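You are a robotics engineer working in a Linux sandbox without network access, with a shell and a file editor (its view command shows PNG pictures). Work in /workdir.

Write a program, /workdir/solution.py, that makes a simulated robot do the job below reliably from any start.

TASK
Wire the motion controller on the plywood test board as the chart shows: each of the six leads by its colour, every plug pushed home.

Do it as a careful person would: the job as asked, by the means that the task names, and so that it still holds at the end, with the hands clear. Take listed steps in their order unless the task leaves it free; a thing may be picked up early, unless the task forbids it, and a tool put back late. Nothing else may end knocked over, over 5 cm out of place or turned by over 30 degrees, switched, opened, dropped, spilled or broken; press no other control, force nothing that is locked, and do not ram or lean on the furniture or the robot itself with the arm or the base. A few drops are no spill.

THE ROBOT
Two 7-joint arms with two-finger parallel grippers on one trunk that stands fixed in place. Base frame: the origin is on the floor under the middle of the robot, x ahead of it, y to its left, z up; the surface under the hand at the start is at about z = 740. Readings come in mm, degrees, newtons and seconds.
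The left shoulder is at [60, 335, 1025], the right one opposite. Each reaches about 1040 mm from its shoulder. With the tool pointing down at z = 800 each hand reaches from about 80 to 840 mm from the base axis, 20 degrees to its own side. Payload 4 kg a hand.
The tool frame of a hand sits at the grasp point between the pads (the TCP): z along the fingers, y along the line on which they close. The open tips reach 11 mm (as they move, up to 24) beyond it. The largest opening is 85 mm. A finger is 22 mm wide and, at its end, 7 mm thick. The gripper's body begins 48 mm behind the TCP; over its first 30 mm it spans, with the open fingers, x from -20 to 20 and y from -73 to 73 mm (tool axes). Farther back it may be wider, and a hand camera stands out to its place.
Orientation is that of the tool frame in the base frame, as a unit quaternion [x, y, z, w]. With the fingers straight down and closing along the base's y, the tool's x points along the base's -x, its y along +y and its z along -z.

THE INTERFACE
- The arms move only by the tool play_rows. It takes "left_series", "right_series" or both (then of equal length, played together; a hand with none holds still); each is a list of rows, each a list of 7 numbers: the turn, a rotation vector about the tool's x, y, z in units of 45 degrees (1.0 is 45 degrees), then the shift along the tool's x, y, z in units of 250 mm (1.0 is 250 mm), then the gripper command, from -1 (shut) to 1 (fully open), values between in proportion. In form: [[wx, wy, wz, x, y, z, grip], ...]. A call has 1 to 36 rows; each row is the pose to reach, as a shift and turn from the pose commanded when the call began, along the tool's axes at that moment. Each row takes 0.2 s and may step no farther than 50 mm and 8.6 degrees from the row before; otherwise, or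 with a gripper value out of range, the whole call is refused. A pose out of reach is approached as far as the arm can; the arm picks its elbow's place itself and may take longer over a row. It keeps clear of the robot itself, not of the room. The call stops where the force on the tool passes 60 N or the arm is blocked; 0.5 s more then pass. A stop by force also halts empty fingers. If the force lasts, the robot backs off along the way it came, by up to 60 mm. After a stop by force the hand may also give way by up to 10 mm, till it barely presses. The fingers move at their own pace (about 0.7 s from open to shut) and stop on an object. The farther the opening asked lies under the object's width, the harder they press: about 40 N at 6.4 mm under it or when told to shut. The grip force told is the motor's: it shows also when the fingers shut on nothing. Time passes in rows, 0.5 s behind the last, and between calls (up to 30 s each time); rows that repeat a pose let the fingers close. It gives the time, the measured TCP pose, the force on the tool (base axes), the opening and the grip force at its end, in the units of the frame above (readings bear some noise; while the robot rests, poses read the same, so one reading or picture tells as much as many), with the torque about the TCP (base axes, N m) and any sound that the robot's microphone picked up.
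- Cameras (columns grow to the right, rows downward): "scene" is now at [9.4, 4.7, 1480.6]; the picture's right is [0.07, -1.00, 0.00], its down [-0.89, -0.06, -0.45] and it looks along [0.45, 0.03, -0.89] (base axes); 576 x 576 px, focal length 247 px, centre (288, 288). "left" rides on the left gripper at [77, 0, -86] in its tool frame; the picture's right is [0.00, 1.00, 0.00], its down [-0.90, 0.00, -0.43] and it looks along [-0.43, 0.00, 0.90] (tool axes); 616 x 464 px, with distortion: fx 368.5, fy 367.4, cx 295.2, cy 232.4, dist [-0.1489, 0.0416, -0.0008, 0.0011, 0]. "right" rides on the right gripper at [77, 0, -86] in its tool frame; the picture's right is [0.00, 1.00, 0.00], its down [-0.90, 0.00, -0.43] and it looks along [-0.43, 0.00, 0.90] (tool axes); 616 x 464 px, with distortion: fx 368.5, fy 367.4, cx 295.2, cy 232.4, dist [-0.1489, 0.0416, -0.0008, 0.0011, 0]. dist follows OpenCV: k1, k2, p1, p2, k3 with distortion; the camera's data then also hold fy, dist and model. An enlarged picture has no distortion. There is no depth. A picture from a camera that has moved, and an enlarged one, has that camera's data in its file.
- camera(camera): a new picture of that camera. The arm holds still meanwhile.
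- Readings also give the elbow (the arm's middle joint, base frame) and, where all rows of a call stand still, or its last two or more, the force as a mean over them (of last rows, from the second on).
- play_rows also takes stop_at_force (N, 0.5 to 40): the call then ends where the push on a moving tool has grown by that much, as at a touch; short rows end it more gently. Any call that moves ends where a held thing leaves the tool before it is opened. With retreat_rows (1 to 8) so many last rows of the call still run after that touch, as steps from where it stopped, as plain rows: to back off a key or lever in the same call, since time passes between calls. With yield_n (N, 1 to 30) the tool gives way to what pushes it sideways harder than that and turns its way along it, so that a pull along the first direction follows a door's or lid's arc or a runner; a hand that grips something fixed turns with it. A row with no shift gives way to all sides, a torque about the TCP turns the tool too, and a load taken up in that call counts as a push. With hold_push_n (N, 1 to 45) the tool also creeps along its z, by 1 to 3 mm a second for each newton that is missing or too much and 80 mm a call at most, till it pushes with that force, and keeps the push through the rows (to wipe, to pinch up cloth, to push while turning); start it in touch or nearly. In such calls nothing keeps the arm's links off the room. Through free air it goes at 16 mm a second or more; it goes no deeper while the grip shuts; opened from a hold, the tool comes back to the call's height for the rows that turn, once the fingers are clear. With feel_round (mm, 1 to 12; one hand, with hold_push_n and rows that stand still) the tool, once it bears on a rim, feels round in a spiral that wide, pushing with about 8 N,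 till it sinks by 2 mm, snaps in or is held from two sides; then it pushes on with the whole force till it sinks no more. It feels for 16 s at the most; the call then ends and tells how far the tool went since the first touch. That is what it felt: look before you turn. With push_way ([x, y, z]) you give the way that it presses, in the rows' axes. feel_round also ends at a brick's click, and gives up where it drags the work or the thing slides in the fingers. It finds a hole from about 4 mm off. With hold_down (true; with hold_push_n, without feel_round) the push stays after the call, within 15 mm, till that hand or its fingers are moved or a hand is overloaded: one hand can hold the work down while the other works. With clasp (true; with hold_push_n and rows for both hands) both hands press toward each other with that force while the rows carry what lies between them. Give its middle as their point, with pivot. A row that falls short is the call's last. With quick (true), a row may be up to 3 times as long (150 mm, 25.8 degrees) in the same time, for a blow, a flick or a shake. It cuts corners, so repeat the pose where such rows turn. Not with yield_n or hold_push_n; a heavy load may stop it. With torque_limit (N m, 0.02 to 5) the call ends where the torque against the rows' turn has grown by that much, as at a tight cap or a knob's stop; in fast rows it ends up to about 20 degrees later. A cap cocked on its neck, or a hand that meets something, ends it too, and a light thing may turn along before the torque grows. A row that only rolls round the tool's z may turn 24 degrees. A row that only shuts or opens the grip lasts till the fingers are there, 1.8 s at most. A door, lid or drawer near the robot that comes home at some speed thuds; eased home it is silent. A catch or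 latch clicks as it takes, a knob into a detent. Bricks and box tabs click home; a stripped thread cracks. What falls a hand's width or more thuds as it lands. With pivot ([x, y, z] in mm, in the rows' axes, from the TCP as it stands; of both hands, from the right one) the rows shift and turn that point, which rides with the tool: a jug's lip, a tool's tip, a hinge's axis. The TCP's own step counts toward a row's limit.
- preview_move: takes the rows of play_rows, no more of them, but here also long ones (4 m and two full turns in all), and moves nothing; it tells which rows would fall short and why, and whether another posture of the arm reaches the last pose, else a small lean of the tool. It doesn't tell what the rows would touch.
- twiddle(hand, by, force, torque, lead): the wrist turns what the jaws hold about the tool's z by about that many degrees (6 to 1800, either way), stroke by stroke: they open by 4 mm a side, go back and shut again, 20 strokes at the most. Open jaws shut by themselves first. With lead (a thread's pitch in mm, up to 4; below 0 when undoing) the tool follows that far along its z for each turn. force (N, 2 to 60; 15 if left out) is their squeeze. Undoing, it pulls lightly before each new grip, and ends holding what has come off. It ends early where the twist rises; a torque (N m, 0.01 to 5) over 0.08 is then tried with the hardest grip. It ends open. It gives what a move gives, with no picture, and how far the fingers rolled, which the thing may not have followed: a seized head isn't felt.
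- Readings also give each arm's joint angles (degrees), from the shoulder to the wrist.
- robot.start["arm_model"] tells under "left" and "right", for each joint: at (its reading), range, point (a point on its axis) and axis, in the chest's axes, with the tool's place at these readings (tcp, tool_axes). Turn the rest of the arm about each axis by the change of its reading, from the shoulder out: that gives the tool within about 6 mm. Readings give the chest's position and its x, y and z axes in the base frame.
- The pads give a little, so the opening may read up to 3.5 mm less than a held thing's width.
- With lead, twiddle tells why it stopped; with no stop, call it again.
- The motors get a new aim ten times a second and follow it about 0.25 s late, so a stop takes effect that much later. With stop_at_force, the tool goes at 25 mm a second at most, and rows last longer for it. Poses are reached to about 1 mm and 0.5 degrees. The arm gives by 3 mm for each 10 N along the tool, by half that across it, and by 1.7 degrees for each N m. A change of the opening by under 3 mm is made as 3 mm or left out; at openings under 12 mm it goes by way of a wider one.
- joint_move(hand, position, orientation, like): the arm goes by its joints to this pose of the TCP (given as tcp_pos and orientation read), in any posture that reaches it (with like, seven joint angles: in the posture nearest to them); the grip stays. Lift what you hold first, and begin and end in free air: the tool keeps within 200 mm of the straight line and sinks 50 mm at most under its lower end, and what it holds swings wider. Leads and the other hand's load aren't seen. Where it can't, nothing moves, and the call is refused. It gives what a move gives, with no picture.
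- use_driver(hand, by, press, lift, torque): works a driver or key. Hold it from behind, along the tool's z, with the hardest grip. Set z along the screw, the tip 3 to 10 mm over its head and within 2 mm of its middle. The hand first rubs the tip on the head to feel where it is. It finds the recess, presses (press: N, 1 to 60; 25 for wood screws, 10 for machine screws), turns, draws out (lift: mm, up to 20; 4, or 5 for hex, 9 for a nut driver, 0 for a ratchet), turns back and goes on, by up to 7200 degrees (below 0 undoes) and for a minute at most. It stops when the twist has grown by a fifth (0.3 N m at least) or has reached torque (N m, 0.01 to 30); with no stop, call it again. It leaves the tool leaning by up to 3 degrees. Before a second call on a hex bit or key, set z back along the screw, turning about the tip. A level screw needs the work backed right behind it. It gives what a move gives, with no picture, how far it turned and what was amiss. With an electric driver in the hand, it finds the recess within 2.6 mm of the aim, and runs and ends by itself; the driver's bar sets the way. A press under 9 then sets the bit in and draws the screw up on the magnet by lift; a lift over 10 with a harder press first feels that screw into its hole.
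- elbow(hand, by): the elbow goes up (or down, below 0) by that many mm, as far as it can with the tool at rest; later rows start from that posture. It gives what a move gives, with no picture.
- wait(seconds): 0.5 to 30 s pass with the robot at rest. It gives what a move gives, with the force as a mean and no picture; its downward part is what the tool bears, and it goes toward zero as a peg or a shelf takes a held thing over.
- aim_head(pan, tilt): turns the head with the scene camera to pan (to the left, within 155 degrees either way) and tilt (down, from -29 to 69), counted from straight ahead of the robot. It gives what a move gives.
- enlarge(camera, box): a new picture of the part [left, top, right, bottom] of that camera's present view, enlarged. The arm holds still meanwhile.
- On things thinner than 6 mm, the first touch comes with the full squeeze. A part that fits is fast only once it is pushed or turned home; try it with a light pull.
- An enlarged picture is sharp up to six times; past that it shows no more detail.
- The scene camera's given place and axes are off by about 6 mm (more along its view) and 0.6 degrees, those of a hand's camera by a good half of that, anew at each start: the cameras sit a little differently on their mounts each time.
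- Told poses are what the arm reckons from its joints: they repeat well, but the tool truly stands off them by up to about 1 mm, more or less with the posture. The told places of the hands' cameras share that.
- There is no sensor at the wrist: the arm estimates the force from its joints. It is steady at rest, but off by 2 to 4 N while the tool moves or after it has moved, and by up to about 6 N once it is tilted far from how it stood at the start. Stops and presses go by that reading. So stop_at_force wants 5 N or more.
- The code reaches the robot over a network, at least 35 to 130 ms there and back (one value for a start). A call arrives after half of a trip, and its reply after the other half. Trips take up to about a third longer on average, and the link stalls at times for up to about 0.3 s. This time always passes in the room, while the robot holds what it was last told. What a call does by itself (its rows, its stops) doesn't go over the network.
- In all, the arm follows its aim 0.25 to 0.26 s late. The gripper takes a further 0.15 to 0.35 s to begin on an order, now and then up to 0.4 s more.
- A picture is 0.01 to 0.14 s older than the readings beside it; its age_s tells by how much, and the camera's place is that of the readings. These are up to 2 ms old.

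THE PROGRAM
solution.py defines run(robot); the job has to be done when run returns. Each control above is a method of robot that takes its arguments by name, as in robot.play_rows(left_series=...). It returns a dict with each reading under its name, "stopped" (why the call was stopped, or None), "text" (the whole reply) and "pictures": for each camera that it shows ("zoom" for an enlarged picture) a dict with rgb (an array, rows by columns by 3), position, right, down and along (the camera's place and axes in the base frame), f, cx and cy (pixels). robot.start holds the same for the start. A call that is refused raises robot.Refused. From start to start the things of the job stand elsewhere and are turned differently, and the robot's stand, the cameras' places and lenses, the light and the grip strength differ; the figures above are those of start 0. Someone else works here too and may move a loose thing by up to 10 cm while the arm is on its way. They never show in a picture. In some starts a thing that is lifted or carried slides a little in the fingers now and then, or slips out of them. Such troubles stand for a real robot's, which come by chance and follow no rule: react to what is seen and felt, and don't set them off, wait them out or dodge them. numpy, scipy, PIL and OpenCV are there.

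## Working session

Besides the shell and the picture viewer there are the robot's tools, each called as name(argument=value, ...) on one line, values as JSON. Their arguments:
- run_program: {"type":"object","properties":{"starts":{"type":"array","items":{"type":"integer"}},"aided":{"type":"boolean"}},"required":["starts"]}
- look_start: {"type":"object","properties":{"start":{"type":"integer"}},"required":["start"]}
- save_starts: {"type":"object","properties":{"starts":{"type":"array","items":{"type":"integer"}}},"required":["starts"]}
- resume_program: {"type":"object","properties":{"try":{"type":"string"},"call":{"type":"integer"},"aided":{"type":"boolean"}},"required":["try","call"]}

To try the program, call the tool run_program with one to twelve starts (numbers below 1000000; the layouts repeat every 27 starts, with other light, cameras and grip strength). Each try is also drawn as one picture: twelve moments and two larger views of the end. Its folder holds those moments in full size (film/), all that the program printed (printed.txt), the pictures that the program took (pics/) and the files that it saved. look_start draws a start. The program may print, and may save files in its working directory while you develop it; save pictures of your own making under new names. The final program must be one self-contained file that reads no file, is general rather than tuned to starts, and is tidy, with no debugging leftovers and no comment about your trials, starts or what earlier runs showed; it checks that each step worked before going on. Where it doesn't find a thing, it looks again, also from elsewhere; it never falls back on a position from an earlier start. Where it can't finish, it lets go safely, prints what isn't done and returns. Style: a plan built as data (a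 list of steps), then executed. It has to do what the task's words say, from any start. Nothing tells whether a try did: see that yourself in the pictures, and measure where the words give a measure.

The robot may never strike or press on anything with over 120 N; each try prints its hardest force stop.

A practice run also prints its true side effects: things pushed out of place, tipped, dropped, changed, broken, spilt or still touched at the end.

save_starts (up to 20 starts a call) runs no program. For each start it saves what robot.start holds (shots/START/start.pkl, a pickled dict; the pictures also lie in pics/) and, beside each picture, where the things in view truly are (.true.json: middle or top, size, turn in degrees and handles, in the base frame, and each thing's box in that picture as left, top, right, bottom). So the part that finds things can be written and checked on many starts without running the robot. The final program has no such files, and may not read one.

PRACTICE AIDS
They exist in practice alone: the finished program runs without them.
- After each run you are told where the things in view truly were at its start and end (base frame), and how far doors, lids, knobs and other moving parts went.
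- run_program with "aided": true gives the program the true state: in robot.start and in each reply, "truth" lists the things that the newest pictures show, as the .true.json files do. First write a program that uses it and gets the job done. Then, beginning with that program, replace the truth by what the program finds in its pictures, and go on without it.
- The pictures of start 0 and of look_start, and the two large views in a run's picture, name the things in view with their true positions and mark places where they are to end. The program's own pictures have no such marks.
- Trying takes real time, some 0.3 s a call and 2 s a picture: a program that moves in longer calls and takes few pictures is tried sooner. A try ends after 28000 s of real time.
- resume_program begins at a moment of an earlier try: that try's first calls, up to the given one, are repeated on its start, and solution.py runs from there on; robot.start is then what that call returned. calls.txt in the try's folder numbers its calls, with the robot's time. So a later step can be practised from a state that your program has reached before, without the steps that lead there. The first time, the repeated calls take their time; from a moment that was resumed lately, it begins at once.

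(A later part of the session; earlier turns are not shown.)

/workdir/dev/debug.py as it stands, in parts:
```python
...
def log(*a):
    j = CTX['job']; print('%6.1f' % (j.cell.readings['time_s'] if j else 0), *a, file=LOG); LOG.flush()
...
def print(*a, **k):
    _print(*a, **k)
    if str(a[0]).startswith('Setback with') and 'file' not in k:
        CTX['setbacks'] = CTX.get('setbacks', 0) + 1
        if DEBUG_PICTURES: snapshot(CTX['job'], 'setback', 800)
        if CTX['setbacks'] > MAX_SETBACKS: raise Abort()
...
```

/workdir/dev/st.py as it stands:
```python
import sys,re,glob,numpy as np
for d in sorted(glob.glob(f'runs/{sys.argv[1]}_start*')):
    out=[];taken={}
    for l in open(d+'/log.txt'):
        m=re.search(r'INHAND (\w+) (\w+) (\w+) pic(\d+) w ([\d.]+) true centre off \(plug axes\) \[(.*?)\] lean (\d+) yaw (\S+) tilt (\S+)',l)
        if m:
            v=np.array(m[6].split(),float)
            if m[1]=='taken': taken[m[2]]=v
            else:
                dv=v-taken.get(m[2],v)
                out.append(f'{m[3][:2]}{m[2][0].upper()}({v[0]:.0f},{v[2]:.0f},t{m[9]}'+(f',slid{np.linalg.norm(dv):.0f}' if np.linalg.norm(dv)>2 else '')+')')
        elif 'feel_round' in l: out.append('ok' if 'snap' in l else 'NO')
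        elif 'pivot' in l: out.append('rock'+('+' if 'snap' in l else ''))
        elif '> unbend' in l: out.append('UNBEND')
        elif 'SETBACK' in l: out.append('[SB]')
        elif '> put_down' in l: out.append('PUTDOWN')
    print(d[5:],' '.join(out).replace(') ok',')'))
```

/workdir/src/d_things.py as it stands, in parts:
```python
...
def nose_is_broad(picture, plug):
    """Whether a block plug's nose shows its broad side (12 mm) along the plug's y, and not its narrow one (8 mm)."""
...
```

run_program(starts=[9,22,20,24,25,26,10,11,14,15], aided=true)

```text
start 9: the program ran to its end; ended at 2268 s after 1261 calls; force stops 0; side effects: none; picture: runs/020_start9/film.png
truly, at the start (base frame, mm): red lead middle [682.0, -209.0, 748.0]; red plug middle [649.0, -113.0, 748.0], turned -78.0 degrees; red plug middle [688.0, -105.0, 747.0], turned 61.0 degrees; green lead middle [700.0, 502.0, 744.0]; green plug middle [717.0, 400.0, 747.0], turned -151.0 degrees; green plug middle [735.0, 407.0, 747.0], turned 176.0 degrees; blue lead middle [415.0, -159.0, 743.0]; blue plug middle [433.0, -55.0, 747.0], turned -107.0 degrees; blue plug middle [471.0, -70.0, 747.0], turned -101.0 degrees; yellow lead middle [345.0, 361.0, 743.0]; yellow plug middle [378.0, 261.0, 746.0], turned -56.0 degrees; yellow plug middle [413.0, 281.0, 746.0], turned -47.0 degrees; white lead middle [648.0, -284.0, 743.0]; white plug middle [617.0, -183.0, 746.0], turned -82.0 degrees; white plug middle [657.0, -179.0, 746.0], turned -28.0 degrees; black lead middle [646.0, 512.0, 744.0]
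truly, at the end (base frame, mm): red lead middle [625.0, 167.0, 849.0]; red plug middle [670.0, 213.0, 823.0], turned 90.0 degrees; red plug middle [560.0, 230.0, 793.0], turned -90.0 degrees; green lead middle [620.0, 188.0, 893.0]; green plug middle [560.0, 188.0, 793.0], turned 89.0 degrees; green plug middle [670.0, 155.0, 823.0], turned -90.0 degrees; blue lead middle [655.0, 182.0, 836.0]; blue plug middle [560.0, 146.0, 793.0], turned 90.0 degrees; blue plug middle [670.0, 271.0, 823.0], turned -90.0 degrees; yellow lead middle [580.0, 64.0, 811.0]; yellow plug middle [560.0, 104.0, 793.0], turned -90.0 degrees; yellow plug middle [668.0, 33.0, 791.0], turned 120.0 degrees; white lead middle [610.0, -14.0, 796.0]; white plug middle [560.0, 62.0, 793.0], turned 90.0 degrees; white plug middle [664.0, -23.0, 785.0], turned -60.0 degrees; black lead middle [638.0, 37.0, 858.0]
Setback with the red lead from X to X MOTOR: test drop.
Setback with the red lead from X to X MOTOR: test drop.
Setback with the red lead from X to X MOTOR: the red plug does not hang free and square.
Setback with the red lead from X to X MOTOR: the right hand fell short of [295. 172. 835.].
Setback with the red lead from X to X MOTOR: the right hand fell short of [298. 162. 848.].
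Setback with the red lead from X to X MOTOR: joint_move was refused: it found no way there; nothing moved.
Setback with the red lead from X to X MOTOR: the red plug does not hang free and square.

start 22: the program ran to its end; ended at 1495 s after 857 calls; force stops 0; side effects: none; picture: runs/020_start22/film.png
truly, at the start (base frame, mm): red lead middle [656.0, -203.0, 744.0]; red plug middle [644.0, -101.0, 747.0], turned -20.0 degrees; red plug middle [675.0, -99.0, 747.0], turned -2.0 degrees; green lead middle [699.0, 470.0, 745.0]; green plug middle [730.0, 371.0, 747.0], turned -159.0 degrees; green plug middle [765.0, 389.0, 747.0], turned -115.0 degrees; blue lead middle [483.0, -124.0, 743.0]; blue plug middle [478.0, -19.0, 747.0], turned -95.0 degrees; blue plug middle [518.0, -25.0, 747.0], turned -88.0 degrees; yellow lead middle [550.0, 379.0, 743.0]; yellow plug middle [471.0, 310.0, 746.0], turned -124.0 degrees; yellow plug middle [502.0, 285.0, 746.0], turned -114.0 degrees; white lead middle [709.0, -212.0, 744.0]; white plug middle [752.0, -113.0, 746.0], turned -124.0 degrees; white plug middle [766.0, -131.0, 746.0], turned 174.0 degrees; black lead middle [702.0, 494.0, 754.0]
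truly, at the end (base frame, mm): red lead middle [681.0, 173.0, 828.0]; red plug middle [720.0, 213.0, 823.0], turned 90.0 degrees; red plug middle [610.0, 230.0, 793.0], turned -91.0 degrees; green lead middle [665.0, 182.0, 890.0]; green plug middle [720.0, 155.0, 823.0], turned 89.0 degrees; green plug middle [610.0, 188.0, 793.0], turned -91.0 degrees; blue lead middle [704.0, 179.0, 844.0]; blue plug middle [611.0, 146.0, 793.0], turned 90.0 degrees; blue plug middle [720.0, 271.0, 823.0], turned -91.0 degrees; yellow lead middle [632.0, 71.0, 812.0]; yellow plug middle [610.0, 104.0, 793.0], turned -92.0 degrees; yellow plug middle [718.0, 33.0, 791.0], turned 120.0 degrees; white lead middle [680.0, 42.0, 831.0]; white plug middle [714.0, -23.0, 785.0], turned -61.0 degrees; white plug middle [610.0, 62.0, 793.0], turned 89.0 degrees; black lead middle [679.0, 3.0, 858.0]
Setback with the black lead from POWER to SUPPLY: test drop.
Setback with the black lead from POWER to SUPPLY: test drop.
Setback with the red lead from X to X MOTOR: the fingers do not get round the red lead.
Setback with the blue lead from Z to Z MOTOR: stopped in row 8 (left hand): the held thing left the tool; the commanded pose is now the measured one.

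start 20: the program ran to its end; ended at 1210 s after 708 calls; force stops 0; side effects: none; picture: runs/020_start20/film.png
truly, at the start (base frame, mm): red lead middle [599.0, -313.0, 743.0]; red plug middle [596.0, -209.0, 747.0], turned -99.0 degrees; red plug middle [638.0, -214.0, 747.0], turned -74.0 degrees; green lead middle [679.0, 389.0, 745.0]; green plug middle [724.0, 293.0, 747.0], turned -23.0 degrees; green plug middle [746.0, 314.0, 747.0], turned 23.0 degrees; blue lead middle [546.0, -303.0, 745.0]; blue plug middle [476.0, -230.0, 747.0], turned 30.0 degrees; blue plug middle [507.0, -201.0, 747.0], turned -19.0 degrees; yellow lead middle [415.0, 325.0, 743.0]; yellow plug middle [445.0, 224.0, 746.0], turned -59.0 degrees; yellow plug middle [480.0, 242.0, 746.0], turned -49.0 degrees; white lead middle [715.0, -360.0, 743.0]; white plug middle [686.0, -259.0, 746.0], turned -84.0 degrees; white plug middle [726.0, -255.0, 746.0], turned -68.0 degrees; black lead middle [633.0, 374.0, 743.0]
truly, at the end (base frame, mm): red lead middle [624.0, 69.0, 838.0]; red plug middle [560.0, 130.0, 793.0], turned 89.0 degrees; red plug middle [670.0, 113.0, 823.0], turned -90.0 degrees; green lead middle [613.0, 67.0, 888.0]; green plug middle [670.0, 55.0, 823.0], turned 89.0 degrees; green plug middle [560.0, 88.0, 793.0], turned -91.0 degrees; blue lead middle [653.0, 74.0, 850.0]; blue plug middle [560.0, 46.0, 793.0], turned 90.0 degrees; blue plug middle [670.0, 171.0, 823.0], turned -91.0 degrees; yellow lead middle [642.0, 19.0, 820.0]; yellow plug middle [668.0, -67.0, 791.0], turned 119.0 degrees; yellow plug middle [560.0, 4.0, 793.0], turned -92.0 degrees; white lead middle [607.0, -117.0, 800.0]; white plug middle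 [560.0, -38.0, 793.0], turned 88.0 degrees; white plug middle [664.0, -123.0, 785.0], turned -61.0 degrees; black lead middle [633.0, -52.0, 881.0]
Setback with the red lead from X to X MOTOR: test drop.

start 24: the program ran to its end; ended at 1373 s after 800 calls; force stops 0; side effects: none; picture: runs/020_start24/film.png
truly, at the start (base frame, mm): red lead middle [605.0, -309.0, 743.0]; red plug middle [590.0, -205.0, 747.0], turned -89.0 degrees; red plug middle [630.0, -207.0, 747.0], turned -82.0 degrees; green lead middle [651.0, 368.0, 743.0]; green plug middle [687.0, 271.0, 747.0], turned -59.0 degrees; green plug middle [721.0, 289.0, 747.0], turned 98.0 degrees; blue lead middle [476.0, -271.0, 743.0]; blue plug middle [426.0, -179.0, 747.0], turned -69.0 degrees; blue plug middle [464.0, -167.0, 747.0], turned -62.0 degrees; yellow lead middle [514.0, 348.0, 743.0]; yellow plug middle [490.0, 245.0, 746.0], turned -86.0 degrees; yellow plug middle [530.0, 244.0, 746.0], turned -76.0 degrees; white lead middle [706.0, -303.0, 743.0]; white plug middle [672.0, -204.0, 746.0], turned -81.0 degrees; white plug middle [711.0, -198.0, 746.0], turned -65.0 degrees; black lead middle [567.0, 365.0, 744.0]
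truly, at the end (base frame, mm): red lead middle [629.0, 74.0, 829.0]; red plug middle [560.0, 130.0, 793.0], turned 89.0 degrees; red plug middle [670.0, 113.0, 823.0], turned -91.0 degrees; green lead middle [622.0, 107.0, 886.0]; green plug middle [670.0, 55.0, 823.0], turned 89.0 degrees; green plug middle [560.0, 88.0, 793.0], turned -90.0 degrees; blue lead middle [653.0, 75.0, 844.0]; blue plug middle [560.0, 46.0, 793.0], turned 90.0 degrees; blue plug middle [670.0, 171.0, 823.0], turned -91.0 degrees; yellow lead middle [591.0, -50.0, 819.0]; yellow plug middle [560.0, 4.0, 793.0], turned 89.0 degrees; yellow plug middle [668.0, -67.0, 791.0], turned 119.0 degrees; white lead middle [610.0, -113.0, 795.0]; white plug middle [560.0, -38.0, 793.0], turned 88.0 degrees; white plug middle [664.0, -123.0, 785.0], turned -61.0 degrees; black lead middle [621.0, -34.0, 887.0]
Setback with the yellow lead from LIMIT to SENSOR: test drop.
Setback with the yellow lead from LIMIT to SENSOR: test drop.
Setback with the yellow lead from LIMIT to SENSOR: stopped in row 6 (left hand): the held thing left the tool; the commanded pose is now the measured one.
Setback with the yellow lead from LIMIT to SENSOR: the yellow plug does not go into LIMIT.

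start 25: the program ran to its end; ended at 1134 s after 688 calls; force stops 0; side effects: none; picture: runs/020_start25/film.png
truly, at the start (base frame, mm): red lead middle [684.0, -314.0, 743.0]; red plug middle [656.0, -213.0, 747.0], turned -82.0 degrees; red plug middle [696.0, -210.0, 747.0], turned -75.0 degrees; green lead middle [750.0, 386.0, 744.0]; green plug middle [732.0, 284.0, 748.0], turned -90.0 degrees; green plug middle [764.0, 282.0, 747.0], turned -107.0 degrees; blue lead middle [464.0, -190.0, 743.0]; blue plug middle [431.0, -90.0, 747.0], turned -80.0 degrees; blue plug middle [471.0, -85.0, 747.0], turned -73.0 degrees; yellow lead middle [484.0, 333.0, 743.0]; yellow plug middle [471.0, 228.0, 746.0], turned -82.0 degrees; yellow plug middle [510.0, 230.0, 746.0], turned -73.0 degrees; white lead middle [804.0, -320.0, 743.0]; white plug middle [755.0, -227.0, 746.0], turned -72.0 degrees; white plug middle [794.0, -216.0, 746.0], turned -57.0 degrees; black lead middle [717.0, 370.0, 744.0]
truly, at the end (base frame, mm): red lead middle [676.0, 70.0, 838.0]; red plug middle [610.0, 130.0, 793.0], turned 89.0 degrees; red plug middle [720.0, 113.0, 823.0], turned -91.0 degrees; green lead middle [668.0, 85.0, 891.0]; green plug middle [720.0, 55.0, 823.0], turned 90.0 degrees; green plug middle [610.0, 88.0, 793.0], turned -91.0 degrees; blue lead middle [703.0, 74.0, 849.0]; blue plug middle [610.0, 46.0, 793.0], turned 89.0 degrees; blue plug middle [720.0, 171.0, 823.0], turned -91.0 degrees; yellow lead middle [692.0, 20.0, 820.0]; yellow plug middle [718.0, -67.0, 791.0], turned 119.0 degrees; yellow plug middle [610.0, 4.0, 793.0], turned -91.0 degrees; white lead middle [658.0, -117.0, 799.0]; white plug middle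 [610.0, -38.0, 793.0], turned 90.0 degrees; white plug middle [714.0, -123.0, 785.0], turned -61.0 degrees; black lead middle [683.0, -52.0, 880.0]
Setback with the red lead from X to X MOTOR: test drop.
Setback with the red lead from X to X MOTOR: test drop.

start 26: the program ran to its end; ended at 2192 s after 1194 calls; force stops 0; side effects: cw z plug out is still touched; picture: runs/020_start26/film.png
truly, at the start (base frame, mm): red lead middle [624.0, -306.0, 743.0]; red plug middle [588.0, -209.0, 747.0], turned -71.0 degrees; red plug middle [628.0, -200.0, 747.0], turned -54.0 degrees; green lead middle [673.0, 417.0, 743.0]; green plug middle [672.0, 312.0, 747.0], turned -74.0 degrees; green plug middle [711.0, 319.0, 747.0], turned -71.0 degrees; blue lead middle [376.0, -304.0, 743.0]; blue plug middle [390.0, -200.0, 747.0], turned -105.0 degrees; blue plug middle [428.0, -212.0, 747.0], turned -98.0 degrees; yellow lead middle [482.0, 369.0, 743.0]; yellow plug middle [455.0, 267.0, 746.0], turned -90.0 degrees; yellow plug middle [495.0, 264.0, 746.0], turned -80.0 degrees; white lead middle [679.0, -386.0, 743.0]; white plug middle [654.0, -284.0, 746.0], turned -89.0 degrees; white plug middle [694.0, -282.0, 746.0], turned -71.0 degrees; black lead middle [573.0, 380.0, 743.0]
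truly, at the end (base frame, mm): red lead middle [605.0, 157.0, 864.0]; red plug middle [560.0, 130.0, 793.0], turned -90.0 degrees; red plug middle [670.0, 113.0, 823.0], turned 89.0 degrees; green lead middle [620.0, 28.0, 846.0]; green plug middle [670.0, 55.0, 823.0], turned 90.0 degrees; green plug middle [559.0, 88.0, 793.0], turned -90.0 degrees; blue lead middle [499.0, 47.0, 896.0]; blue plug middle [493.0, 113.0, 756.0], turned 74.0 degrees; blue plug middle [499.0, 77.0, 980.0], turned -90.0 degrees; yellow lead middle [599.0, -82.0, 817.0]; yellow plug middle [668.0, -67.0, 791.0], turned 120.0 degrees; yellow plug middle [560.0, 4.0, 793.0], turned 89.0 degrees; white lead middle [632.0, -56.0, 819.0]; white plug middle [664.0, -123.0, 785.0], turned -60.0 degrees; white plug middle [560.0, -38.0, 793.0], turned 89.0 degrees; black lead middle [632.0, -51.0, 882.0]
Setback with the white lead from PROBE to PLATE: test drop.
Setback with the yellow lead from LIMIT to SENSOR: stopped in row 13 (right hand): the held thing left the tool; the commanded pose is now the measured one.
Setback with the green lead from Y to Y MOTOR: test drop.
Setback with the green lead from Y to Y MOTOR: the green plug does not go into Y MOTOR.
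Setback with the green lead from Y to Y MOTOR: the green plug does not hang free and square.
Setback with the green lead from Y to Y MOTOR: the green plug does not hang free and square.
Setback with the red lead from X to X MOTOR: the fingers do not get round the red lead.
Setback with the blue lead from Z to Z MOTOR: stopped in row 8 (right hand): the held thing left the tool; the commanded pose is now the measured one.
Setback with the blue lead from Z to Z MOTOR: stopped in row 9 (right hand): the held thing left the tool; the commanded pose is now the measured one.
ABORTED

start 10: the program ran to its end; ended at 1531 s after 892 calls; force stops 0; side effects: none; picture: runs/020_start10/film.png
truly, at the start (base frame, mm): red lead middle [622.0, -261.0, 743.0]; red plug middle [614.0, -156.0, 747.0], turned -93.0 degrees; red plug middle [654.0, -161.0, 747.0], turned -87.0 degrees; green lead middle [644.0, 450.0, 743.0]; green plug middle [636.0, 346.0, 747.0], turned -78.0 degrees; green plug middle [676.0, 351.0, 747.0], turned -75.0 degrees; blue lead middle [498.0, -225.0, 743.0]; blue plug middle [473.0, -123.0, 747.0], turned -84.0 degrees; blue plug middle [513.0, -121.0, 747.0], turned -77.0 degrees; yellow lead middle [453.0, 462.0, 743.0]; yellow plug middle [417.0, 362.0, 746.0], turned -95.0 degrees; yellow plug middle [457.0, 356.0, 746.0], turned -85.0 degrees; white lead middle [800.0, -181.0, 743.0]; white plug middle [775.0, -79.0, 746.0], turned -86.0 degrees; white plug middle [815.0, -77.0, 746.0], turned -70.0 degrees; black lead middle [566.0, 460.0, 743.0]
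truly, at the end (base frame, mm): red lead middle [627.0, 172.0, 831.0]; red plug middle [560.0, 230.0, 793.0], turned 89.0 degrees; red plug middle [670.0, 213.0, 823.0], turned -90.0 degrees; green lead middle [616.0, 185.0, 890.0]; green plug middle [670.0, 155.0, 823.0], turned 89.0 degrees; green plug middle [560.0, 188.0, 793.0], turned -90.0 degrees; blue lead middle [653.0, 175.0, 845.0]; blue plug middle [560.0, 146.0, 793.0], turned 89.0 degrees; blue plug middle [670.0, 271.0, 823.0], turned -90.0 degrees; yellow lead middle [579.0, 71.0, 811.0]; yellow plug middle [560.0, 104.0, 793.0], turned -91.0 degrees; yellow plug middle [668.0, 33.0, 791.0], turned 119.0 degrees; white lead middle [631.0, 41.0, 825.0]; white plug middle [664.0, -23.0, 785.0], turned -62.0 degrees; white plug middle [560.0, 62.0, 793.0], turned 89.0 degrees; black lead middle [629.0, 15.0, 820.0]
Setback with the white lead from PROBE to PLATE: test drop.
Setback with the black lead from POWER to SUPPLY: test drop.
Setback with the black lead from POWER to SUPPLY: the black plug does not hang free and square.
Setback with the black lead from POWER to SUPPLY: the left hand fell short of [402. 140. 808.].

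start 11: the program ran to its end; ended at 1179 s after 738 calls; force stops 0; side effects: none; picture: runs/020_start11/film.png
truly, at the start (base frame, mm): red lead middle [572.0, -267.0, 743.0]; red plug middle [579.0, -163.0, 747.0], turned -102.0 degrees; red plug middle [618.0, -173.0, 747.0], turned -95.0 degrees; green lead middle [703.0, 454.0, 743.0]; green plug middle [676.0, 353.0, 747.0], turned -89.0 degrees; green plug middle [716.0, 350.0, 747.0], turned -86.0 degrees; blue lead middle [437.0, -198.0, 743.0]; blue plug middle [395.0, -102.0, 747.0], turned -74.0 degrees; blue plug middle [434.0, -93.0, 747.0], turned -67.0 degrees; yellow lead middle [444.0, 454.0, 743.0]; yellow plug middle [470.0, 351.0, 746.0], turned -60.0 degrees; yellow plug middle [506.0, 368.0, 746.0], turned -51.0 degrees; white lead middle [666.0, -230.0, 743.0]; white plug middle [685.0, -127.0, 746.0], turned -110.0 degrees; white plug middle [723.0, -142.0, 746.0], turned -95.0 degrees; black lead middle [587.0, 491.0, 743.0]
truly, at the end (base frame, mm): red lead middle [624.0, 169.0, 846.0]; red plug middle [560.0, 230.0, 793.0], turned 90.0 degrees; red plug middle [670.0, 213.0, 823.0], turned -90.0 degrees; green lead middle [621.0, 208.0, 887.0]; green plug middle [670.0, 155.0, 823.0], turned 90.0 degrees; green plug middle [560.0, 188.0, 793.0], turned -90.0 degrees; blue lead middle [653.0, 174.0, 855.0]; blue plug middle [560.0, 146.0, 793.0], turned 90.0 degrees; blue plug middle [670.0, 271.0, 823.0], turned -90.0 degrees; yellow lead middle [642.0, 121.0, 830.0]; yellow plug middle [668.0, 33.0, 791.0], turned 121.0 degrees; yellow plug middle [560.0, 104.0, 793.0], turned -97.0 degrees; white lead middle [614.0, -15.0, 800.0]; white plug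 middle [560.0, 62.0, 793.0], turned 90.0 degrees; white plug middle [664.0, -23.0, 785.0], turned 29.0 degrees; black lead middle [630.0, 54.0, 883.0]
Setback with the white lead from PROBE to PLATE: test drop.
Setback with the white lead from PROBE to PLATE: test drop.
Setback with the yellow lead from LIMIT to SENSOR: stopped in row 8 (left hand): the held thing left the tool; the commanded pose is now the measured one.

start 14: the program ran to its end; ended at 1857 s after 1041 calls; force stops 2, the hardest at 66 N; side effects: cw probe plug out is still touched; picture: runs/020_start14/film.png
truly, at the start (base frame, mm): red lead middle [587.0, -363.0, 743.0]; red plug middle [586.0, -258.0, 747.0], turned -97.0 degrees; red plug middle [625.0, -265.0, 747.0], turned -90.0 degrees; green lead middle [755.0, 387.0, 743.0]; green plug middle [719.0, 289.0, 747.0], turned -94.0 degrees; green plug middle [758.0, 282.0, 747.0], turned -91.0 degrees; blue lead middle [438.0, -304.0, 743.0]; blue plug middle [430.0, -200.0, 747.0], turned -93.0 degrees; blue plug middle [470.0, -204.0, 747.0], turned -86.0 degrees; yellow lead middle [364.0, 352.0, 743.0]; yellow plug middle [384.0, 249.0, 746.0], turned -64.0 degrees; yellow plug middle [421.0, 264.0, 746.0], turned -54.0 degrees; white lead middle [771.0, -351.0, 743.0]; white plug middle [709.0, -266.0, 746.0], turned -64.0 degrees; white plug middle [745.0, -249.0, 746.0], turned -48.0 degrees; black lead middle [670.0, 383.0, 743.0]
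truly, at the end (base frame, mm): red plug middle [559.0, 130.0, 793.0], turned 90.0 degrees; green lead middle [615.0, 77.0, 892.0]; green plug middle [670.0, 55.0, 823.0], turned 89.0 degrees; green plug middle [560.0, 88.0, 793.0], turned -91.0 degrees; blue lead middle [585.0, 120.0, 883.0]; blue plug middle [560.0, 46.0, 793.0], turned 90.0 degrees; yellow lead middle [643.0, 19.0, 819.0]; yellow plug middle [668.0, -67.0, 791.0], turned 120.0 degrees; yellow plug middle [560.0, 4.0, 793.0], turned -91.0 degrees; white lead middle [361.0, -190.0, 862.0]; white plug middle [386.0, -115.0, 747.0], turned -2.0 degrees; white plug middle [426.0, -241.0, 975.0], turned 142.0 degrees; black lead middle [635.0, -54.0, 880.0]; black plug middle [664.0, -7.0, 801.0], turned 119.0 degrees; black plug middle [560.0, -80.0, 795.0], turned -90.0 degrees
Setback with the white lead from PROBE to PLATE: test drop.
Setback with the white lead from PROBE to PLATE: the white plug does not hang free and square.
Setback with the white lead from PROBE to PLATE: the white plug does not hang free and square.
Setback with the white lead from PROBE to PLATE: the left hand fell short of [369.  54. 865.].
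Setback with the white lead from PROBE to PLATE: the left hand fell short of [374.  64. 852.].
Setback with the white lead from PROBE to PLATE: test drop.
Setback with the green lead from Y to Y MOTOR: stopped in row 10 (left hand): the held thing left the tool; the commanded pose is now the measured one.
Setback with the white lead from PROBE to PLATE: joint_move was refused: it found no way there; nothing moved.
Setback with the white lead from PROBE to PLATE: joint_move was refused: it found no way there; nothing moved.
ABORTED

start 15: the program ran to its end; ended at 1094 s after 649 calls; force stops 0; side effects: none; picture: runs/020_start15/film.png
truly, at the start (base frame, mm): red lead middle [654.0, -226.0, 743.0]; red plug middle [642.0, -122.0, 747.0], turned -91.0 degrees; red plug middle [681.0, -125.0, 747.0], turned -84.0 degrees; green lead middle [753.0, 452.0, 743.0]; green plug middle [724.0, 351.0, 747.0], turned -89.0 degrees; green plug middle [764.0, 348.0, 747.0], turned -87.0 degrees; blue lead middle [515.0, -236.0, 743.0]; blue plug middle [485.0, -135.0, 747.0], turned -81.0 degrees; blue plug middle [525.0, -132.0, 747.0], turned -74.0 degrees; yellow lead middle [524.0, 350.0, 743.0]; yellow plug middle [483.0, 253.0, 746.0], turned -98.0 degrees; yellow plug middle [522.0, 244.0, 746.0], turned -88.0 degrees; white lead middle [719.0, -249.0, 743.0]; white plug middle [715.0, -144.0, 746.0], turned -98.0 degrees; white plug middle [755.0, -150.0, 746.0], turned -82.0 degrees; black lead middle [658.0, 493.0, 743.0]
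truly, at the end (base frame, mm): red lead middle [655.0, 247.0, 887.0]; red plug middle [720.0, 213.0, 823.0], turned -91.0 degrees; red plug middle [610.0, 230.0, 793.0], turned 89.0 degrees; green lead middle [663.0, 174.0, 893.0]; green plug middle [720.0, 155.0, 823.0], turned 90.0 degrees; green plug middle [610.0, 188.0, 793.0], turned -91.0 degrees; blue lead middle [703.0, 177.0, 837.0]; blue plug middle [610.0, 146.0, 793.0], turned 90.0 degrees; blue plug middle [720.0, 271.0, 823.0], turned -91.0 degrees; yellow lead middle [692.0, 120.0, 819.0]; yellow plug middle [718.0, 33.0, 791.0], turned 119.0 degrees; yellow plug middle [610.0, 104.0, 792.0], turned -91.0 degrees; white lead middle [658.0, -16.0, 799.0]; white plug middle [610.0, 62.0, 793.0], turned 89.0 degrees; white plug middle [714.0, -23.0, 785.0], turned -61.0 degrees; black lead middle [682.0, 48.0, 881.0]
```

```bash
cd /workdir && grep -h -A1 "held thing left" runs/020*/log.txt | grep SETBACK | sed 's/: the held.*measured one//; s/q\[[^]]*\]//g' | cut -c1-200; grep "TEST DROP" runs/020*/log.txt | sed 's/runs.020_//; s/.log.txt//' | paste - - ; python3 dev/st.py 020 | cut -c1-420
```

```text
 413.7   SETBACK in hand_over stopped in row 8 (left hand) | l [412 154 816] w0.0 F[0 1 0]  | r [398 75 1100] w12.8 F[-2 -1 -2] 
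1222.2   SETBACK in carry_to_station stopped in row 10 (left hand) | l [497 92 996] w0.0 F[-1 2 -1]  | r [318 -27 998] w14.8 F[2 -3 2] 
1214.4   SETBACK in carry_to_station stopped in row 8 (left hand) | l [539 198 997] w0.0 F[1 2 1]  | r [380 64 997] w14.9 F[-1 0 2] 
 359.8   SETBACK in carry_to_station stopped in row 6 (left hand) | l [466 117 989] w0.0 F[0 1 0]  | r [358 -55 988] w13.5 F[2 -1 -1] 
2192.1   SETBACK in carry_to_station stopped in row 9 (right hand) | l [499 88 998] w14.0 F[1 1 1]  | r [321 -31 997] w0.0 F[-2 -2 -2] 
start10:  80.8   TEST DROP right [ 411.  -81. 1169.]	start10: 583.1   TEST DROP right [478.  -8. 939.]
start11:  72.9   TEST DROP right [ 683. -131. 1170.]	start11: 132.9   TEST DROP right [ 412. -114. 1130.]
start14: 245.9   TEST DROP right [547. -39. 869.]	start14: 788.6   TEST DROP right [ 400.  -16. 1112.]
start20: 899.3   TEST DROP left [672. 125. 859.]	start22: 413.6   TEST DROP left [ 649.  409. 1172.]
start22: 539.7   TEST DROP right [523.  -7. 939.]	start24: 281.3   TEST DROP right [ 399.  -24. 1101.]
start24: 292.0   TEST DROP right [ 399.  -24. 1101.]	start25: 747.8   TEST DROP left [460. 182. 980.]
start25: 795.5   TEST DROP left [460. 136. 869.]	start26: 177.7   TEST DROP right [316. -28. 999.]
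start26: 836.2   TEST DROP left [669.  65. 864.]	start9: 768.2   TEST DROP right [ 411.   59. 1146.]
start9:1026.5   TEST DROP left [ 431.  235. 1062.]	
020_start10 [SB] whL(2,-0,t1) NO rock+ whR(2,2,t1) yeL(2,-1,t1) yeR(0,1,t1) PUTDOWN [SB] UNBEND [SB] NO rock+ ok grL(1,-0,t0) grR(2,-2,t0) reL(2,0,t0) reR(2,-2,t1) blL(2,-1,t0) blR(-1,0,t0)
020_start11 [SB] [SB] whL(-3,1,t0) whR(3,1,t0) [SB] yeL(-2,2,t0) yeR(2,2,t0,slid2) ok ok grL(-2,0,t0) grR(2,0,t1) reL(-1,0,t1) reR(4,1,t1) blL(-0,-1,t0) blR(4,1,t3)
020_start14 UNBEND whL(2,3,t4,slid4) [SB] PUTDOWN [SB] PUTDOWN [SB] [SB] [SB] [SB] PUTDOWN yeL(3,1,t1) yeR(1,1,t2) ok ok [SB] grL(0,-0,t1) NO rock+ grR(0,0,t1) reL(2,-1,t1) reR(-0,-2,t1) blL(2,-0,t0) blR(-0,-2,t0) PUTDOWN [SB] [SB]
020_start15 whL(0,-2,t1) whR(4,1,t0) yeL(3,-0,t0) yeR(3,-0,t1) NO rock+ ok grL(3,-1,t0) grR(4,0,t1) reL(2,-1,t1) reR(0,2,t1) blL(1,-0,t1) blR(0,2,t1) NO rock+
020_start20 whL(-0,2,t0,slid3) whR(3,0,t1) yeL(2,1,t1,slid2) yeR(0,1,t2) NO rock+ ok ok grL(1,1,t0,slid2) grR(2,0,t0) [SB] reL(-3,4,t12,slid6) NO reL(-3,3,t9,slid5) NO rock rock+ reR(-0,1,t1) blL(-1,-1,t1) NO rock+ blR(2,1,t1)
020_start22 whL(1,1,t1) whR(1,1,t1) yeL(3,1,t2) yeR(0,4,t3,slid3) NO rock+ [SB] ok blR(-0,1,t3) NO rock+ grL(0,0,t0) grR(2,2,t0) [SB] reL(1,1,t0) reR(1,1,t1) [SB] UNBEND UNBEND UNBEND UNBEND blL(1,-0,t0) blR(2,0,t6) NO rock+
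020_start24 whL(0,3,t1) whR(3,-1,t1) [SB] [SB] [SB] yeL(1,1,t0) yeR(-7,9,t16,slid14) NO rock rock yeR(-9,0,t28,slid11) NO rock rock yeR(-10,-2,t38,slid12) NO rock rock [SB] UNBEND yeL(1,1,t0,slid2) yeR(2,-2,t2) NO rock+ blL(0,-0,t1) blR(3,-3,t1) grL(-0,0,t1) grR(3,-2,t1) reL(1,1,t1) reR(1,-2,t0) blL(1,0,t0) blR(3,-1,t1)
020_start25 whL(1,0,t0) whR(1,2,t1) yeL(2,-1,t0) yeR(2,-0,t3) ok ok grL(1,-1,t1) grR(0,0,t1) [SB] [SB] reL(1,-1,t1) reR(-1,-2,t1) blL(-0,-0,t1) blR(3,-2,t0)
020_start26 [SB] whL(0,1,t1) whR(3,-0,t1) UNBEND yeL(1,1,t1) yeR(2,-2,t0) ok ok [SB] grL(9,10,t17,slid14) NO rock rock grL(4,2,t80,slid5) NO grL(3,2,t83,slid3) NO rock rock [SB] UNBEND UNBEND UNBEND PUTDOWN [SB] UNBEND UNBEND UNBEND UNBEND UNBEND PUTDOWN [SB] UNBEND UNBEND UNBEND UNBEND grL(1,-2,t0) grR(2,-1,t0) [SB] reL(2,1,t2) NO rock+ reR(3,-2,t0) [SB]
020_start9 whL(-0,-1,t1) whR(-1,1,t1) yeL(0,-1,t0) yeR(1,2,t1) ok NO rock+ grL(1,-2,t0) grR(2,-1,t0) [SB] UNBEND UNBEND UNBEND [SB] UNBEND UNBEND UNBEND UNBEND UNBEND UNBEND PUTDOWN [SB] UNBEND UNBEND [SB] UNBEND UNBEND [SB] [SB] PUTDOWN blL(-0,-4,t1) blR(2,0,t0) PUTDOWN [SB] UNBEND UNBEND UNBEND reL(0,-2,t0) reR(4,-0,t1)
```

```bash
cd /workdir && cat > dev/lg.sh <<'E'
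#!/bin/bash
# usage: lg.sh run_dir from to [width]
awk -v a=$2 -v b=$3 '{t=$1; sub(/>.*/,"",t)} t+0>=a && t+0<=b' $1/log.txt | grep -v "^ *[0-9.]* > \(withdraw\|calibrate\|find_\|best_\|aim\|survey\|take_for\|plug_in\|carry\|inspect\)\|fit_socket\|spot_board\|fit_board\|SNAP [hp]\|< pick_up\|< plug_in\|< take_for\|moved px\|nose_is_broad.*True\|push 2}\|stop_at_force" | sed "s/true centre off (plug axes)//; s/'stopped in row 3.*//; s/! play_rows {'hold_push_n': /push /; s/tool went since the first touch//; s/  */ /g; s/\(< feel_down [^ ]*\).*/\1/; s/ x\[[^]]*\]//g; s/\(0\.[0-9][0-9]\)[0-9]* </\1 </g" | cut -c1-${4:-200}
E
dev/lg.sh runs/020_start14 50 900 250 | head -90
```

```text
 55.1 > gather white
 60.9 > pick_up white
 60.9 spot_plugs pic17 -> []
 60.9 spot_plugs pic18 -> [[0.91 <[ 723.5 -260.6 744.6] z[-18. 54. 0.]>] [0.89 <[ 759.5 -242.6 744.6] z[-18. 54. 0.]>]]
 65.9 spot_plugs pic19 -> [[0.91 <[ 737.5 -239.2 744.6] z[-29. 50. 0.]>] [0.90 <[ 701.5 -255.7 744.6] z[-29. 50. 0.]>]]
 65.9 > feel_down right Grasp(1.23 [ 708.7 -268.2 744.1] 26.0 0 0.0)
 69.9 < feel_down 2.50
 79.4 > reach_for_hanging right left white
 98.7 spot_hanging [21, 22] q 1.00 d [ -0.8 -29.9 -34.4] tilt [-5.5 1.8] 6 yaw 82 ERR [ 0.5 -2.6 0.3] yaw -84.0 tilt 4
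 113.1 spot_hanging [24, 25] q 0.98 d [-2.7 -3.1 -4.2] tilt [-1.5 0.6] 2 yaw 111 ERR [ 2.3 -4.4 -1.4] yaw -77.0 tilt 3
 119.4 fit_plug [26, 27] q 0.79 d [-0.1 2.9 1.7] tilt [-2.3 1.5] 3 yaw 105 ERR [ 1.3 -1.3 0.2] yaw -77.0 tilt 3
 124.4 INHAND taken left white pic29 w 11.9 [ 2.2 -0.8 -0.6] lean 35 yaw -75.0 tilt 3
 126.3 > hand_over right left
 142.0 < hand_over None | l [410 86 1105] w11.9 F[0 2 -1] q[33 10 9 85 -14 79 -113] | r [411 -107 991] w50.0 F[1 1 0] q[13 13 2 111 -37 56 -80]
 142.0 > reach_for_hanging left right white
 166.1 spot_hanging [32, 33] q 0.98 d [ -5.4 13.4 -11.7] tilt [-38.5 2.6] 39 yaw -91 ERR [-0.1 0.4 -0.2] yaw 95.0 tilt 37
 166.1 > unbend right
 191.5 spot_hanging [35, 36] q 0.99 d [-0.9 4.8 -5.7] tilt [-21.1 1.4] 21 yaw -91 ERR [-0.7 -0. 0.3] yaw 92.0 tilt 21
 196.7 fit_plug [37, 38] q 0.79 d [ 1. 0.6 -0.1] tilt [-20.8 0.8] 21 yaw -27 ERR [0.2 0.5 0.3] yaw 92.0 tilt 21
 202.5 INHAND taken right white pic40 w 16.9 [ 1.7 0. -1. ] lean 35 yaw 91.0 tilt 21
 224.5 INHAND aimed left white pic43 w 11.9 [ 2. -0. 2.9] lean 35 yaw -60.0 tilt 4
 229.3 push 20.0, 'feel_round': 5} ['the left : [-1.5, 2.4, -10.8]', 'heard: snap', 
 245.9 TEST DROP right [547. -39. 869.]
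 249.1 SETBACK in aim test drop | l [480 420 1060] w29.9 F[1 1 0] q[-18 17 -8 84 2 79 -80] | r [547 -39 868] w0.0 F[-1 -3 1] q[9 47 -54 108 92 58 67]
 249.1 SNAP setback pic44
 249.1 > gather white
 261.5 > take_out left white
 272.0 INHAND taken left white pic45 w 11.9 [-0.4 -0.2 -2.8] lean 35 yaw -60.0 tilt 0
 272.0 > unplug left
 275.3 ! play_rows {} ['heard: pop']
 282.9 > pick_up white
 282.9 > reach_for_hanging left right white
 302.0 spot_hanging [47, 48] q 0.45 d [73.8 42.4 44.9] tilt [-30. -49.3] 58 yaw -133 ERR [85. 26.4 42.8] yaw 101.0 tilt 38
 313.8 spot_hanging [50, 51] q 0.56 d [35.4 43.7 71.3] tilt [ 9.3 -19.2] 21 yaw -112 ERR [50.8 21.4 73.4] yaw 101.0 tilt 38
 337.5 spot_hanging [55, 56] q 0.55 d [-38.6 -31.7 -56.9] tilt [-28. -0.2] 28 yaw -99 ERR [ 2.2 -4.3 -8.4] yaw 107.0 tilt 70
 349.4 spot_hanging [58, 59] q 1.00 d [-32.2 -20.5 -42.7] tilt [ 21.2 -66.3] 70 yaw -81 ERR [-0.9 -0.2 0.1] yaw 108.0 tilt 70
 374.8 spot_hanging [63, 64] q 0.85 d [-18.8 5.7 -30.3] tilt [-34.7 -5.7] 35 yaw 133 ERR [ 1.1 1.2 -1.5] yaw 25.0 tilt 37
 389.3 spot_hanging [66, 67] q 0.69 d [-0. -1.9 0.6] tilt [-24.2 -30. ] 39 yaw 143 ERR [ 0.7 -0.3 -0.9] yaw 71.0 tilt 37
 395.1 fit_plug [68, 69] q 0.35 d [-1.1 0.1 0.2] tilt [-24.3 -28. ] 37 yaw 166 ERR [ 9.9 20.8 -1.6] yaw 74.0 tilt 39
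 409.8 spot_hanging [71, 72] q 0.99 d [-0.5 -1.5 0.3] tilt [-37.2 0.3] 37 yaw -65 ERR [-0.5 0.3 -0.1] yaw 19.0 tilt 38
 425.2 spot_hanging [74, 75] q 0.96 d [-0.4 -1.3 -0. ] tilt [-37.7 1.3] 38 yaw -62 ERR [-0.2 0.6 -0.5] yaw 19.0 tilt 38
 440.5 spot_hanging [77, 78] q 0.38 d [16.7 16.7 64.5] tilt [-56.6 17.6] 59 yaw -113 ERR [30.3 27.8 62.1] yaw 146.0 tilt 37
 452.1 spot_hanging [80, 81] q 0.54 d [-30.1 9.2 106.9] tilt [ 24.4 -47.3] 53 yaw -131 ERR [-26.8 7.6 105.4] yaw 146.0 tilt 37
 452.1 > put_down left
 499.2 SETBACK in reach_for_hanging the white plug does not hang free and square | l [480 419 1060] w29.9 F[1 0 -1] q[-18 17 -8 84 2 80 -80] | r [480 -290 1060] w85.3 F[0 1 3] q[11 16 8 86 -2 79 87]
 499.2 SNAP setback pic82
 499.2 > gather white
 499.2 > pick_up white
 499.2 spot_plugs pic83 -> [[0.74 <[381.8 289.2 744.6] z[-56. 12. 0.]>]]
 509.4 spot_plugs pic84 -> [[0.66 <[404.2 282.3 744.6] z[ 56. -12. 0.]>]]
 515.7 spot_plugs pic85 -> [[0.79 <[399.7 283.8 744.6] z[ 56. -12. 0.]>]]
 515.7 > feel_down left Grasp(0.73 [385.3 290.4 744.1] 0.0 0.0 22)
 519.6 < feel_down 14.40
 522.2 push 6} []
 524.6 spot_plugs pic86 -> [[0.80 <[399.7 289.8 744.6] z[ 56. -12. 0.]>]]
 524.6 > feel_down left Grasp(0.39 [385.4 295.2 744.1] 21.5 0 0.0)
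 529.3 < feel_down 5.80
 534.5 > reach_for_hanging left right white
 553.3 spot_hanging [88, 89] q 0.73 d [42.3 49.5 22.3] tilt [-11.7 -35.2] 37 yaw 179 ERR [-1.9 -1.1 -0.1] yaw 94.0 tilt 38
 569.0 spot_hanging [91, 92] q 0.89 d [-3.1 -5. 1.4] tilt [-40.7 20.3] 45 yaw -80 ERR [-0.8 0.1 1. ] yaw 6.0 tilt 38
 584.4 spot_hanging [94, 95] q 0.39 d [18.4 17.7 68.9] tilt [-42. -39.7] 58 yaw 123 ERR [22.1 16.6 68.7] yaw 86.0 tilt 37
 595.8 spot_hanging [97, 98] q 0.54 d [-22.4 10.6 99.6] tilt [ 11.6 -37.3] 39 yaw 177 ERR [-18.9 1. 102. ] yaw 86.0 tilt 37
 595.8 > put_down left
 628.7 SETBACK in reach_for_hanging the white plug does not hang free and square | l [480 420 1060] w29.9 F[1 2 -1] q[-18 17 -8 84 2 79 -80] | r [480 -290 1060] w85.3 F[1 -2 2] q[11 16 7 85 -2 79 87]
 628.7 SNAP setback pic99
 628.7 > gather white
 628.7 > pick_up white
 628.7 spot_plugs pic100 -> [[0.76 <[404.7 305.2 744.6] z[38. 43. 0.]>]]
 632.9 spot_plugs pic101 -> [[0.79 <[395.7 303.7 744.6] z[38. 43. 0.]>]]
 632.9 > feel_down left Grasp(1.15 [387. 292. 744.1] 23.0 0 0.0)
 637.3 < feel_down 2.50
 642.5 > reach_for_hanging left right white
 660.7 spot_hanging [103, 104] q 0.37 d [-14.6 4.6 82. ] tilt [ 1.3 -60.6] 61 yaw 133 ERR [-64. -34.2 41.3] yaw 106.0 tilt 38
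 672.5 spot_hanging [106, 107] q 0.73 d [47. 37.3 34.8] tilt [ -6.1 -31.2] 32 yaw 155 ERR [ 1.4 -0.2 -2. ] yaw 106.0 tilt 38
 690.6 spot_hanging [109, 110] q 0.70 d [ 0.8 -0.3 1.2] tilt [-34.8 -12.6] 37 yaw 136 ERR [ 0.5 0.1 -1.2] yaw 41.0 tilt 38
 695.9 fit_plug [111, 112] q 0.62 d [-0.6 -0.3 0.9] tilt [-35.4 -13.5] 38 yaw 134 ERR [-0.2 -0.1 -0.4] yaw 41.0 tilt 38
 702.6 INHAND taken right white pic114 w 11.9 [-0.5 -0.8 0.3] lean 38 yaw 24.0 tilt 31
 706.1 > hand_over left right
 719.6 < hand_over None | l [409 154 987] w49.7 F[1 0 -1] q[-36 19 -50 111 -19 51 -91] | r [395 -26 1099] w11.9 F[1 -2 1] q[34 25 -52 91 59 94 94]
 719.6 > reach_for_hanging right left white
 737.6 spot_hanging [119, 120] q 0.90 d [-4.8 -8.9 12.2] tilt [ 8.1 -20.5] 22 yaw 89 ERR [ 0.4 -2. 2.2] yaw 36.0 tilt 26
 742.9 fit_plug [121, 122] q 0.69 d [-0.4 3.2 -0.5] tilt [ 17.5 -19.4] 26 yaw 133 ERR [ 0.2 -0.4 1.3] yaw 36.0 tilt 26
 746.0 SETBACK in reach_for_hanging the left hand fell short of [369. 54. 865.] | l [395 56 870] w85.3 F[1 0 0] q[26 28 -13 108 1 41 -127] | r [395 -25 1099] w11.9 F[1 -5 2] q[34 25 -52 91 59 95 94]
 746.0 SNAP setback pic123
 746.0 > gather white
 755.6 > pick_up white
 755.6 > reach_for_hanging right left white
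 769.5 spot_hanging [125, 126] q 0.95 d [-0.2 2. -0.6] tilt [ 3.9 -19.5] 20 yaw 2 ERR [ 0.1 -1.4 1.6] yaw 36.0 tilt 26
 774.7 fit_plug [127, 128] q 0.65 d [-0.1 2. -0.8] tilt [ 17.3 -19.2] 26 yaw 29 ERR [ 0.1 -1.8 0.3] yaw 36.0 tilt 26
 777.7 SETBACK in reach_for_hanging the left hand fell short of [374. 64. 852.] | l [400 67 857] w85.3 F[0 0 0] q[42 28 12 111 -18 39 -110] | r [400 -17 1087] w11.9 F[3 -3 2] q[35 28 -53 90 60 95 92]
```

```bash
cd /workdir && cat > dev/hs.py <<'E'
import sys,re,glob,numpy as np
for d in sorted(glob.glob(f'runs/{sys.argv[1]}_start*')):
    seq=None
    for l in open(d+'/log.txt'):
        if '> reach_for_hanging' in l:
            seq=[l.split()[0]+' '+l.split()[-2][0].upper()+'takes '+l.split()[-1]]
        elif seq is None: continue
        elif m:=re.search(r'(spot_hanging|fit_plug) \[(\d+).*? q ([\d.]+) d \[(.*?)\] tilt \[(.*?)\] (\d+) yaw (\S+)(.*)',l):
            t=re.search(r'ERR \[(.*?)\].*tilt (\d+)',m[8]); e=np.linalg.norm(np.array(t[1].split(),float)) if t else 0
            dd=np.array(m[4].split(),float); tt=np.array(m[5].split(),float)
            if m[1]=='fit_plug': seq.append(f'f{m[3][1:]}' if float(m[3])<1 else 'f1')
            elif float(m[3])<=0.55 or e>8: seq.append(f'BAD(p{m[2]} q{m[3]} e{e:.0f})')
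            else: seq.append(f'({tt[0]:.0f},{tt[1]:.0f}'+(f' d{np.linalg.norm(dd):.0f}' if np.linalg.norm(dd)>30 else '')+')')
        elif '> unbend' in l: seq.append('U')
        elif '> take_for_pushing' in l or 'SETBACK' in l:
            if len(seq)>4 or 'SETBACK' in l: print(d[9:],' '.join(seq),l.split('SETBACK in')[1].split('|')[0][18:] if 'SETBACK' in l else 'OK')
            seq=None
E
python3 dev/hs.py 020 | cut -c1-330
```

```text
start10 104.6 Ltakes white (-11,1) f.94 BAD(p33 q0.93 e25) f.08 (-11,-5) (-11,-0) f.87 OK
start10 601.4 Rtakes black (-41,-11 d51) (-41,11) (-43,15) (-41,11) (44,3) (-26,-35) (-26,-34)  the black plug does not hang free and square 
start10 764.7 Ltakes black (10,49 d58) (-42,35) (-1,55) U and fell short of [402. 140. 808.] 
start14 142.0 Rtakes white (-38,3) U (-21,1) f.79 OK
start14 282.9 Rtakes white BAD(p47 q0.45 e99) BAD(p50 q0.56 e92) BAD(p55 q0.55 e10) (21,-66 d57) (-35,-6 d36) (-24,-30) f.35 (-37,0) (-38,1) BAD(p77 q0.38 e74) BAD(p80 q0.54 e109)  the white plug does not hang free and square 
start14 534.5 Rtakes white (-12,-35 d69) (-41,20) BAD(p94 q0.39 e74) BAD(p97 q0.54 e104)  the white plug does not hang free and square 
start14 642.5 Rtakes white BAD(p103 q0.37 e83) (-6,-31 d69) (-35,-13) f.62 OK
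start14 719.6 Ltakes white (8,-20) f.69  the left hand fell short of [369.  54. 865.] 
start14 755.6 Ltakes white (4,-20) f.65  the left hand fell short of [374.  64. 852.] 
start14 1681.0 Rtakes white (-33,39 d31) BAD(p305 q0.54 e98) BAD(p308 q0.80 e91) (44,-70 d46) (1,-40 d44) BAD(p321 q0.49 e75) BAD(p324 q0.78 e139) BAD(p327 q0.60 e232) BAD(p330 q0.60 e259) BAD(p333 q0.78 e256) ve was refused: it found no way there; nothing moved 
start22 1223.5 Ltakes blue (-40,14) U (-38,12) U (-34,10) U (-32,10) f.98 (0,-33) U (0,-19) f.81 (-19,1) f.99 OK
start24 290.2 Ltakes yellow  test drop 
start24 599.6 Rtakes yellow (7,-50) (-46,10) (-47,12) U (-33,-6) f.88 OK
start26 416.1 Rtakes yellow (-19,-42 d36) (-43,-0) (-43,-1) U (-26,-17) f.91 OK
start26 994.2 Ltakes green (-11,-68 d40) BAD(p171 q0.62 e11) U (-46,48) (18,-63) U (18,-63) U (5,-20) f.79  the green plug does not hang free and square 
start26 1187.2 Rtakes green BAD(p194 q0.63 e10) U (55,-41) (-64,22) U (-64,23) U (-63,19) U (-32,12) (-30,16) U  the green plug does not hang free and square 
start26 1475.5 Ltakes green (-17,3) (12,-12) U (12,-12) U (11,-12) U (11,-11) U (8,-9) f.81 (-10,-6) f.77 OK
start26 1772.5 Ltakes red (-2,-3 d35) f.85 (3,-4) f.82 OK
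start9 568.4 Rtakes green (-3,0) (-3,-0) (-1,2) (-3,2) f.99 OK
start9 761.5 Ltakes red  test drop 
start9 807.5 Ltakes red (-3,-14) f.79 (14,-4) U (12,-3) U (11,-3) U (10,-3) f.91 OK
start9 966.7 Rtakes red (-1,-3) f.93 (-4,2) f.95 OK
start9 1037.0 Ltakes red (-36,-39 d31) (49,18) U (43,14) U (36,11) U (36,11) U (33,10) U (33,9) U  the red plug does not hang free and square 
start9 1288.7 Ltakes red (-12,-27 d51) (5,-28) U (5,-17) f.78 (-17,-7) f.71 OK
start9 1405.0 Rtakes red (16,18) U hand fell short of [295. 172. 835.] 
start9 1451.2 Rtakes red (13,22) U (11,13) U hand fell short of [298. 162. 848.] 
start9 1766.0 Rtakes red (9,12 d51) (-4,-16) f.88 (-4,-17) f.86 (-4,-16) f.85 (-4,-18) f.89 (10,10) f.89 (10,11)  the red plug does not hang free and square 
start9 1985.7 Ltakes red (-23,-47 d35) U (-20,-49) U (-14,-26) U (-7,-13) f.82 (-16,3) f.83 OK
```

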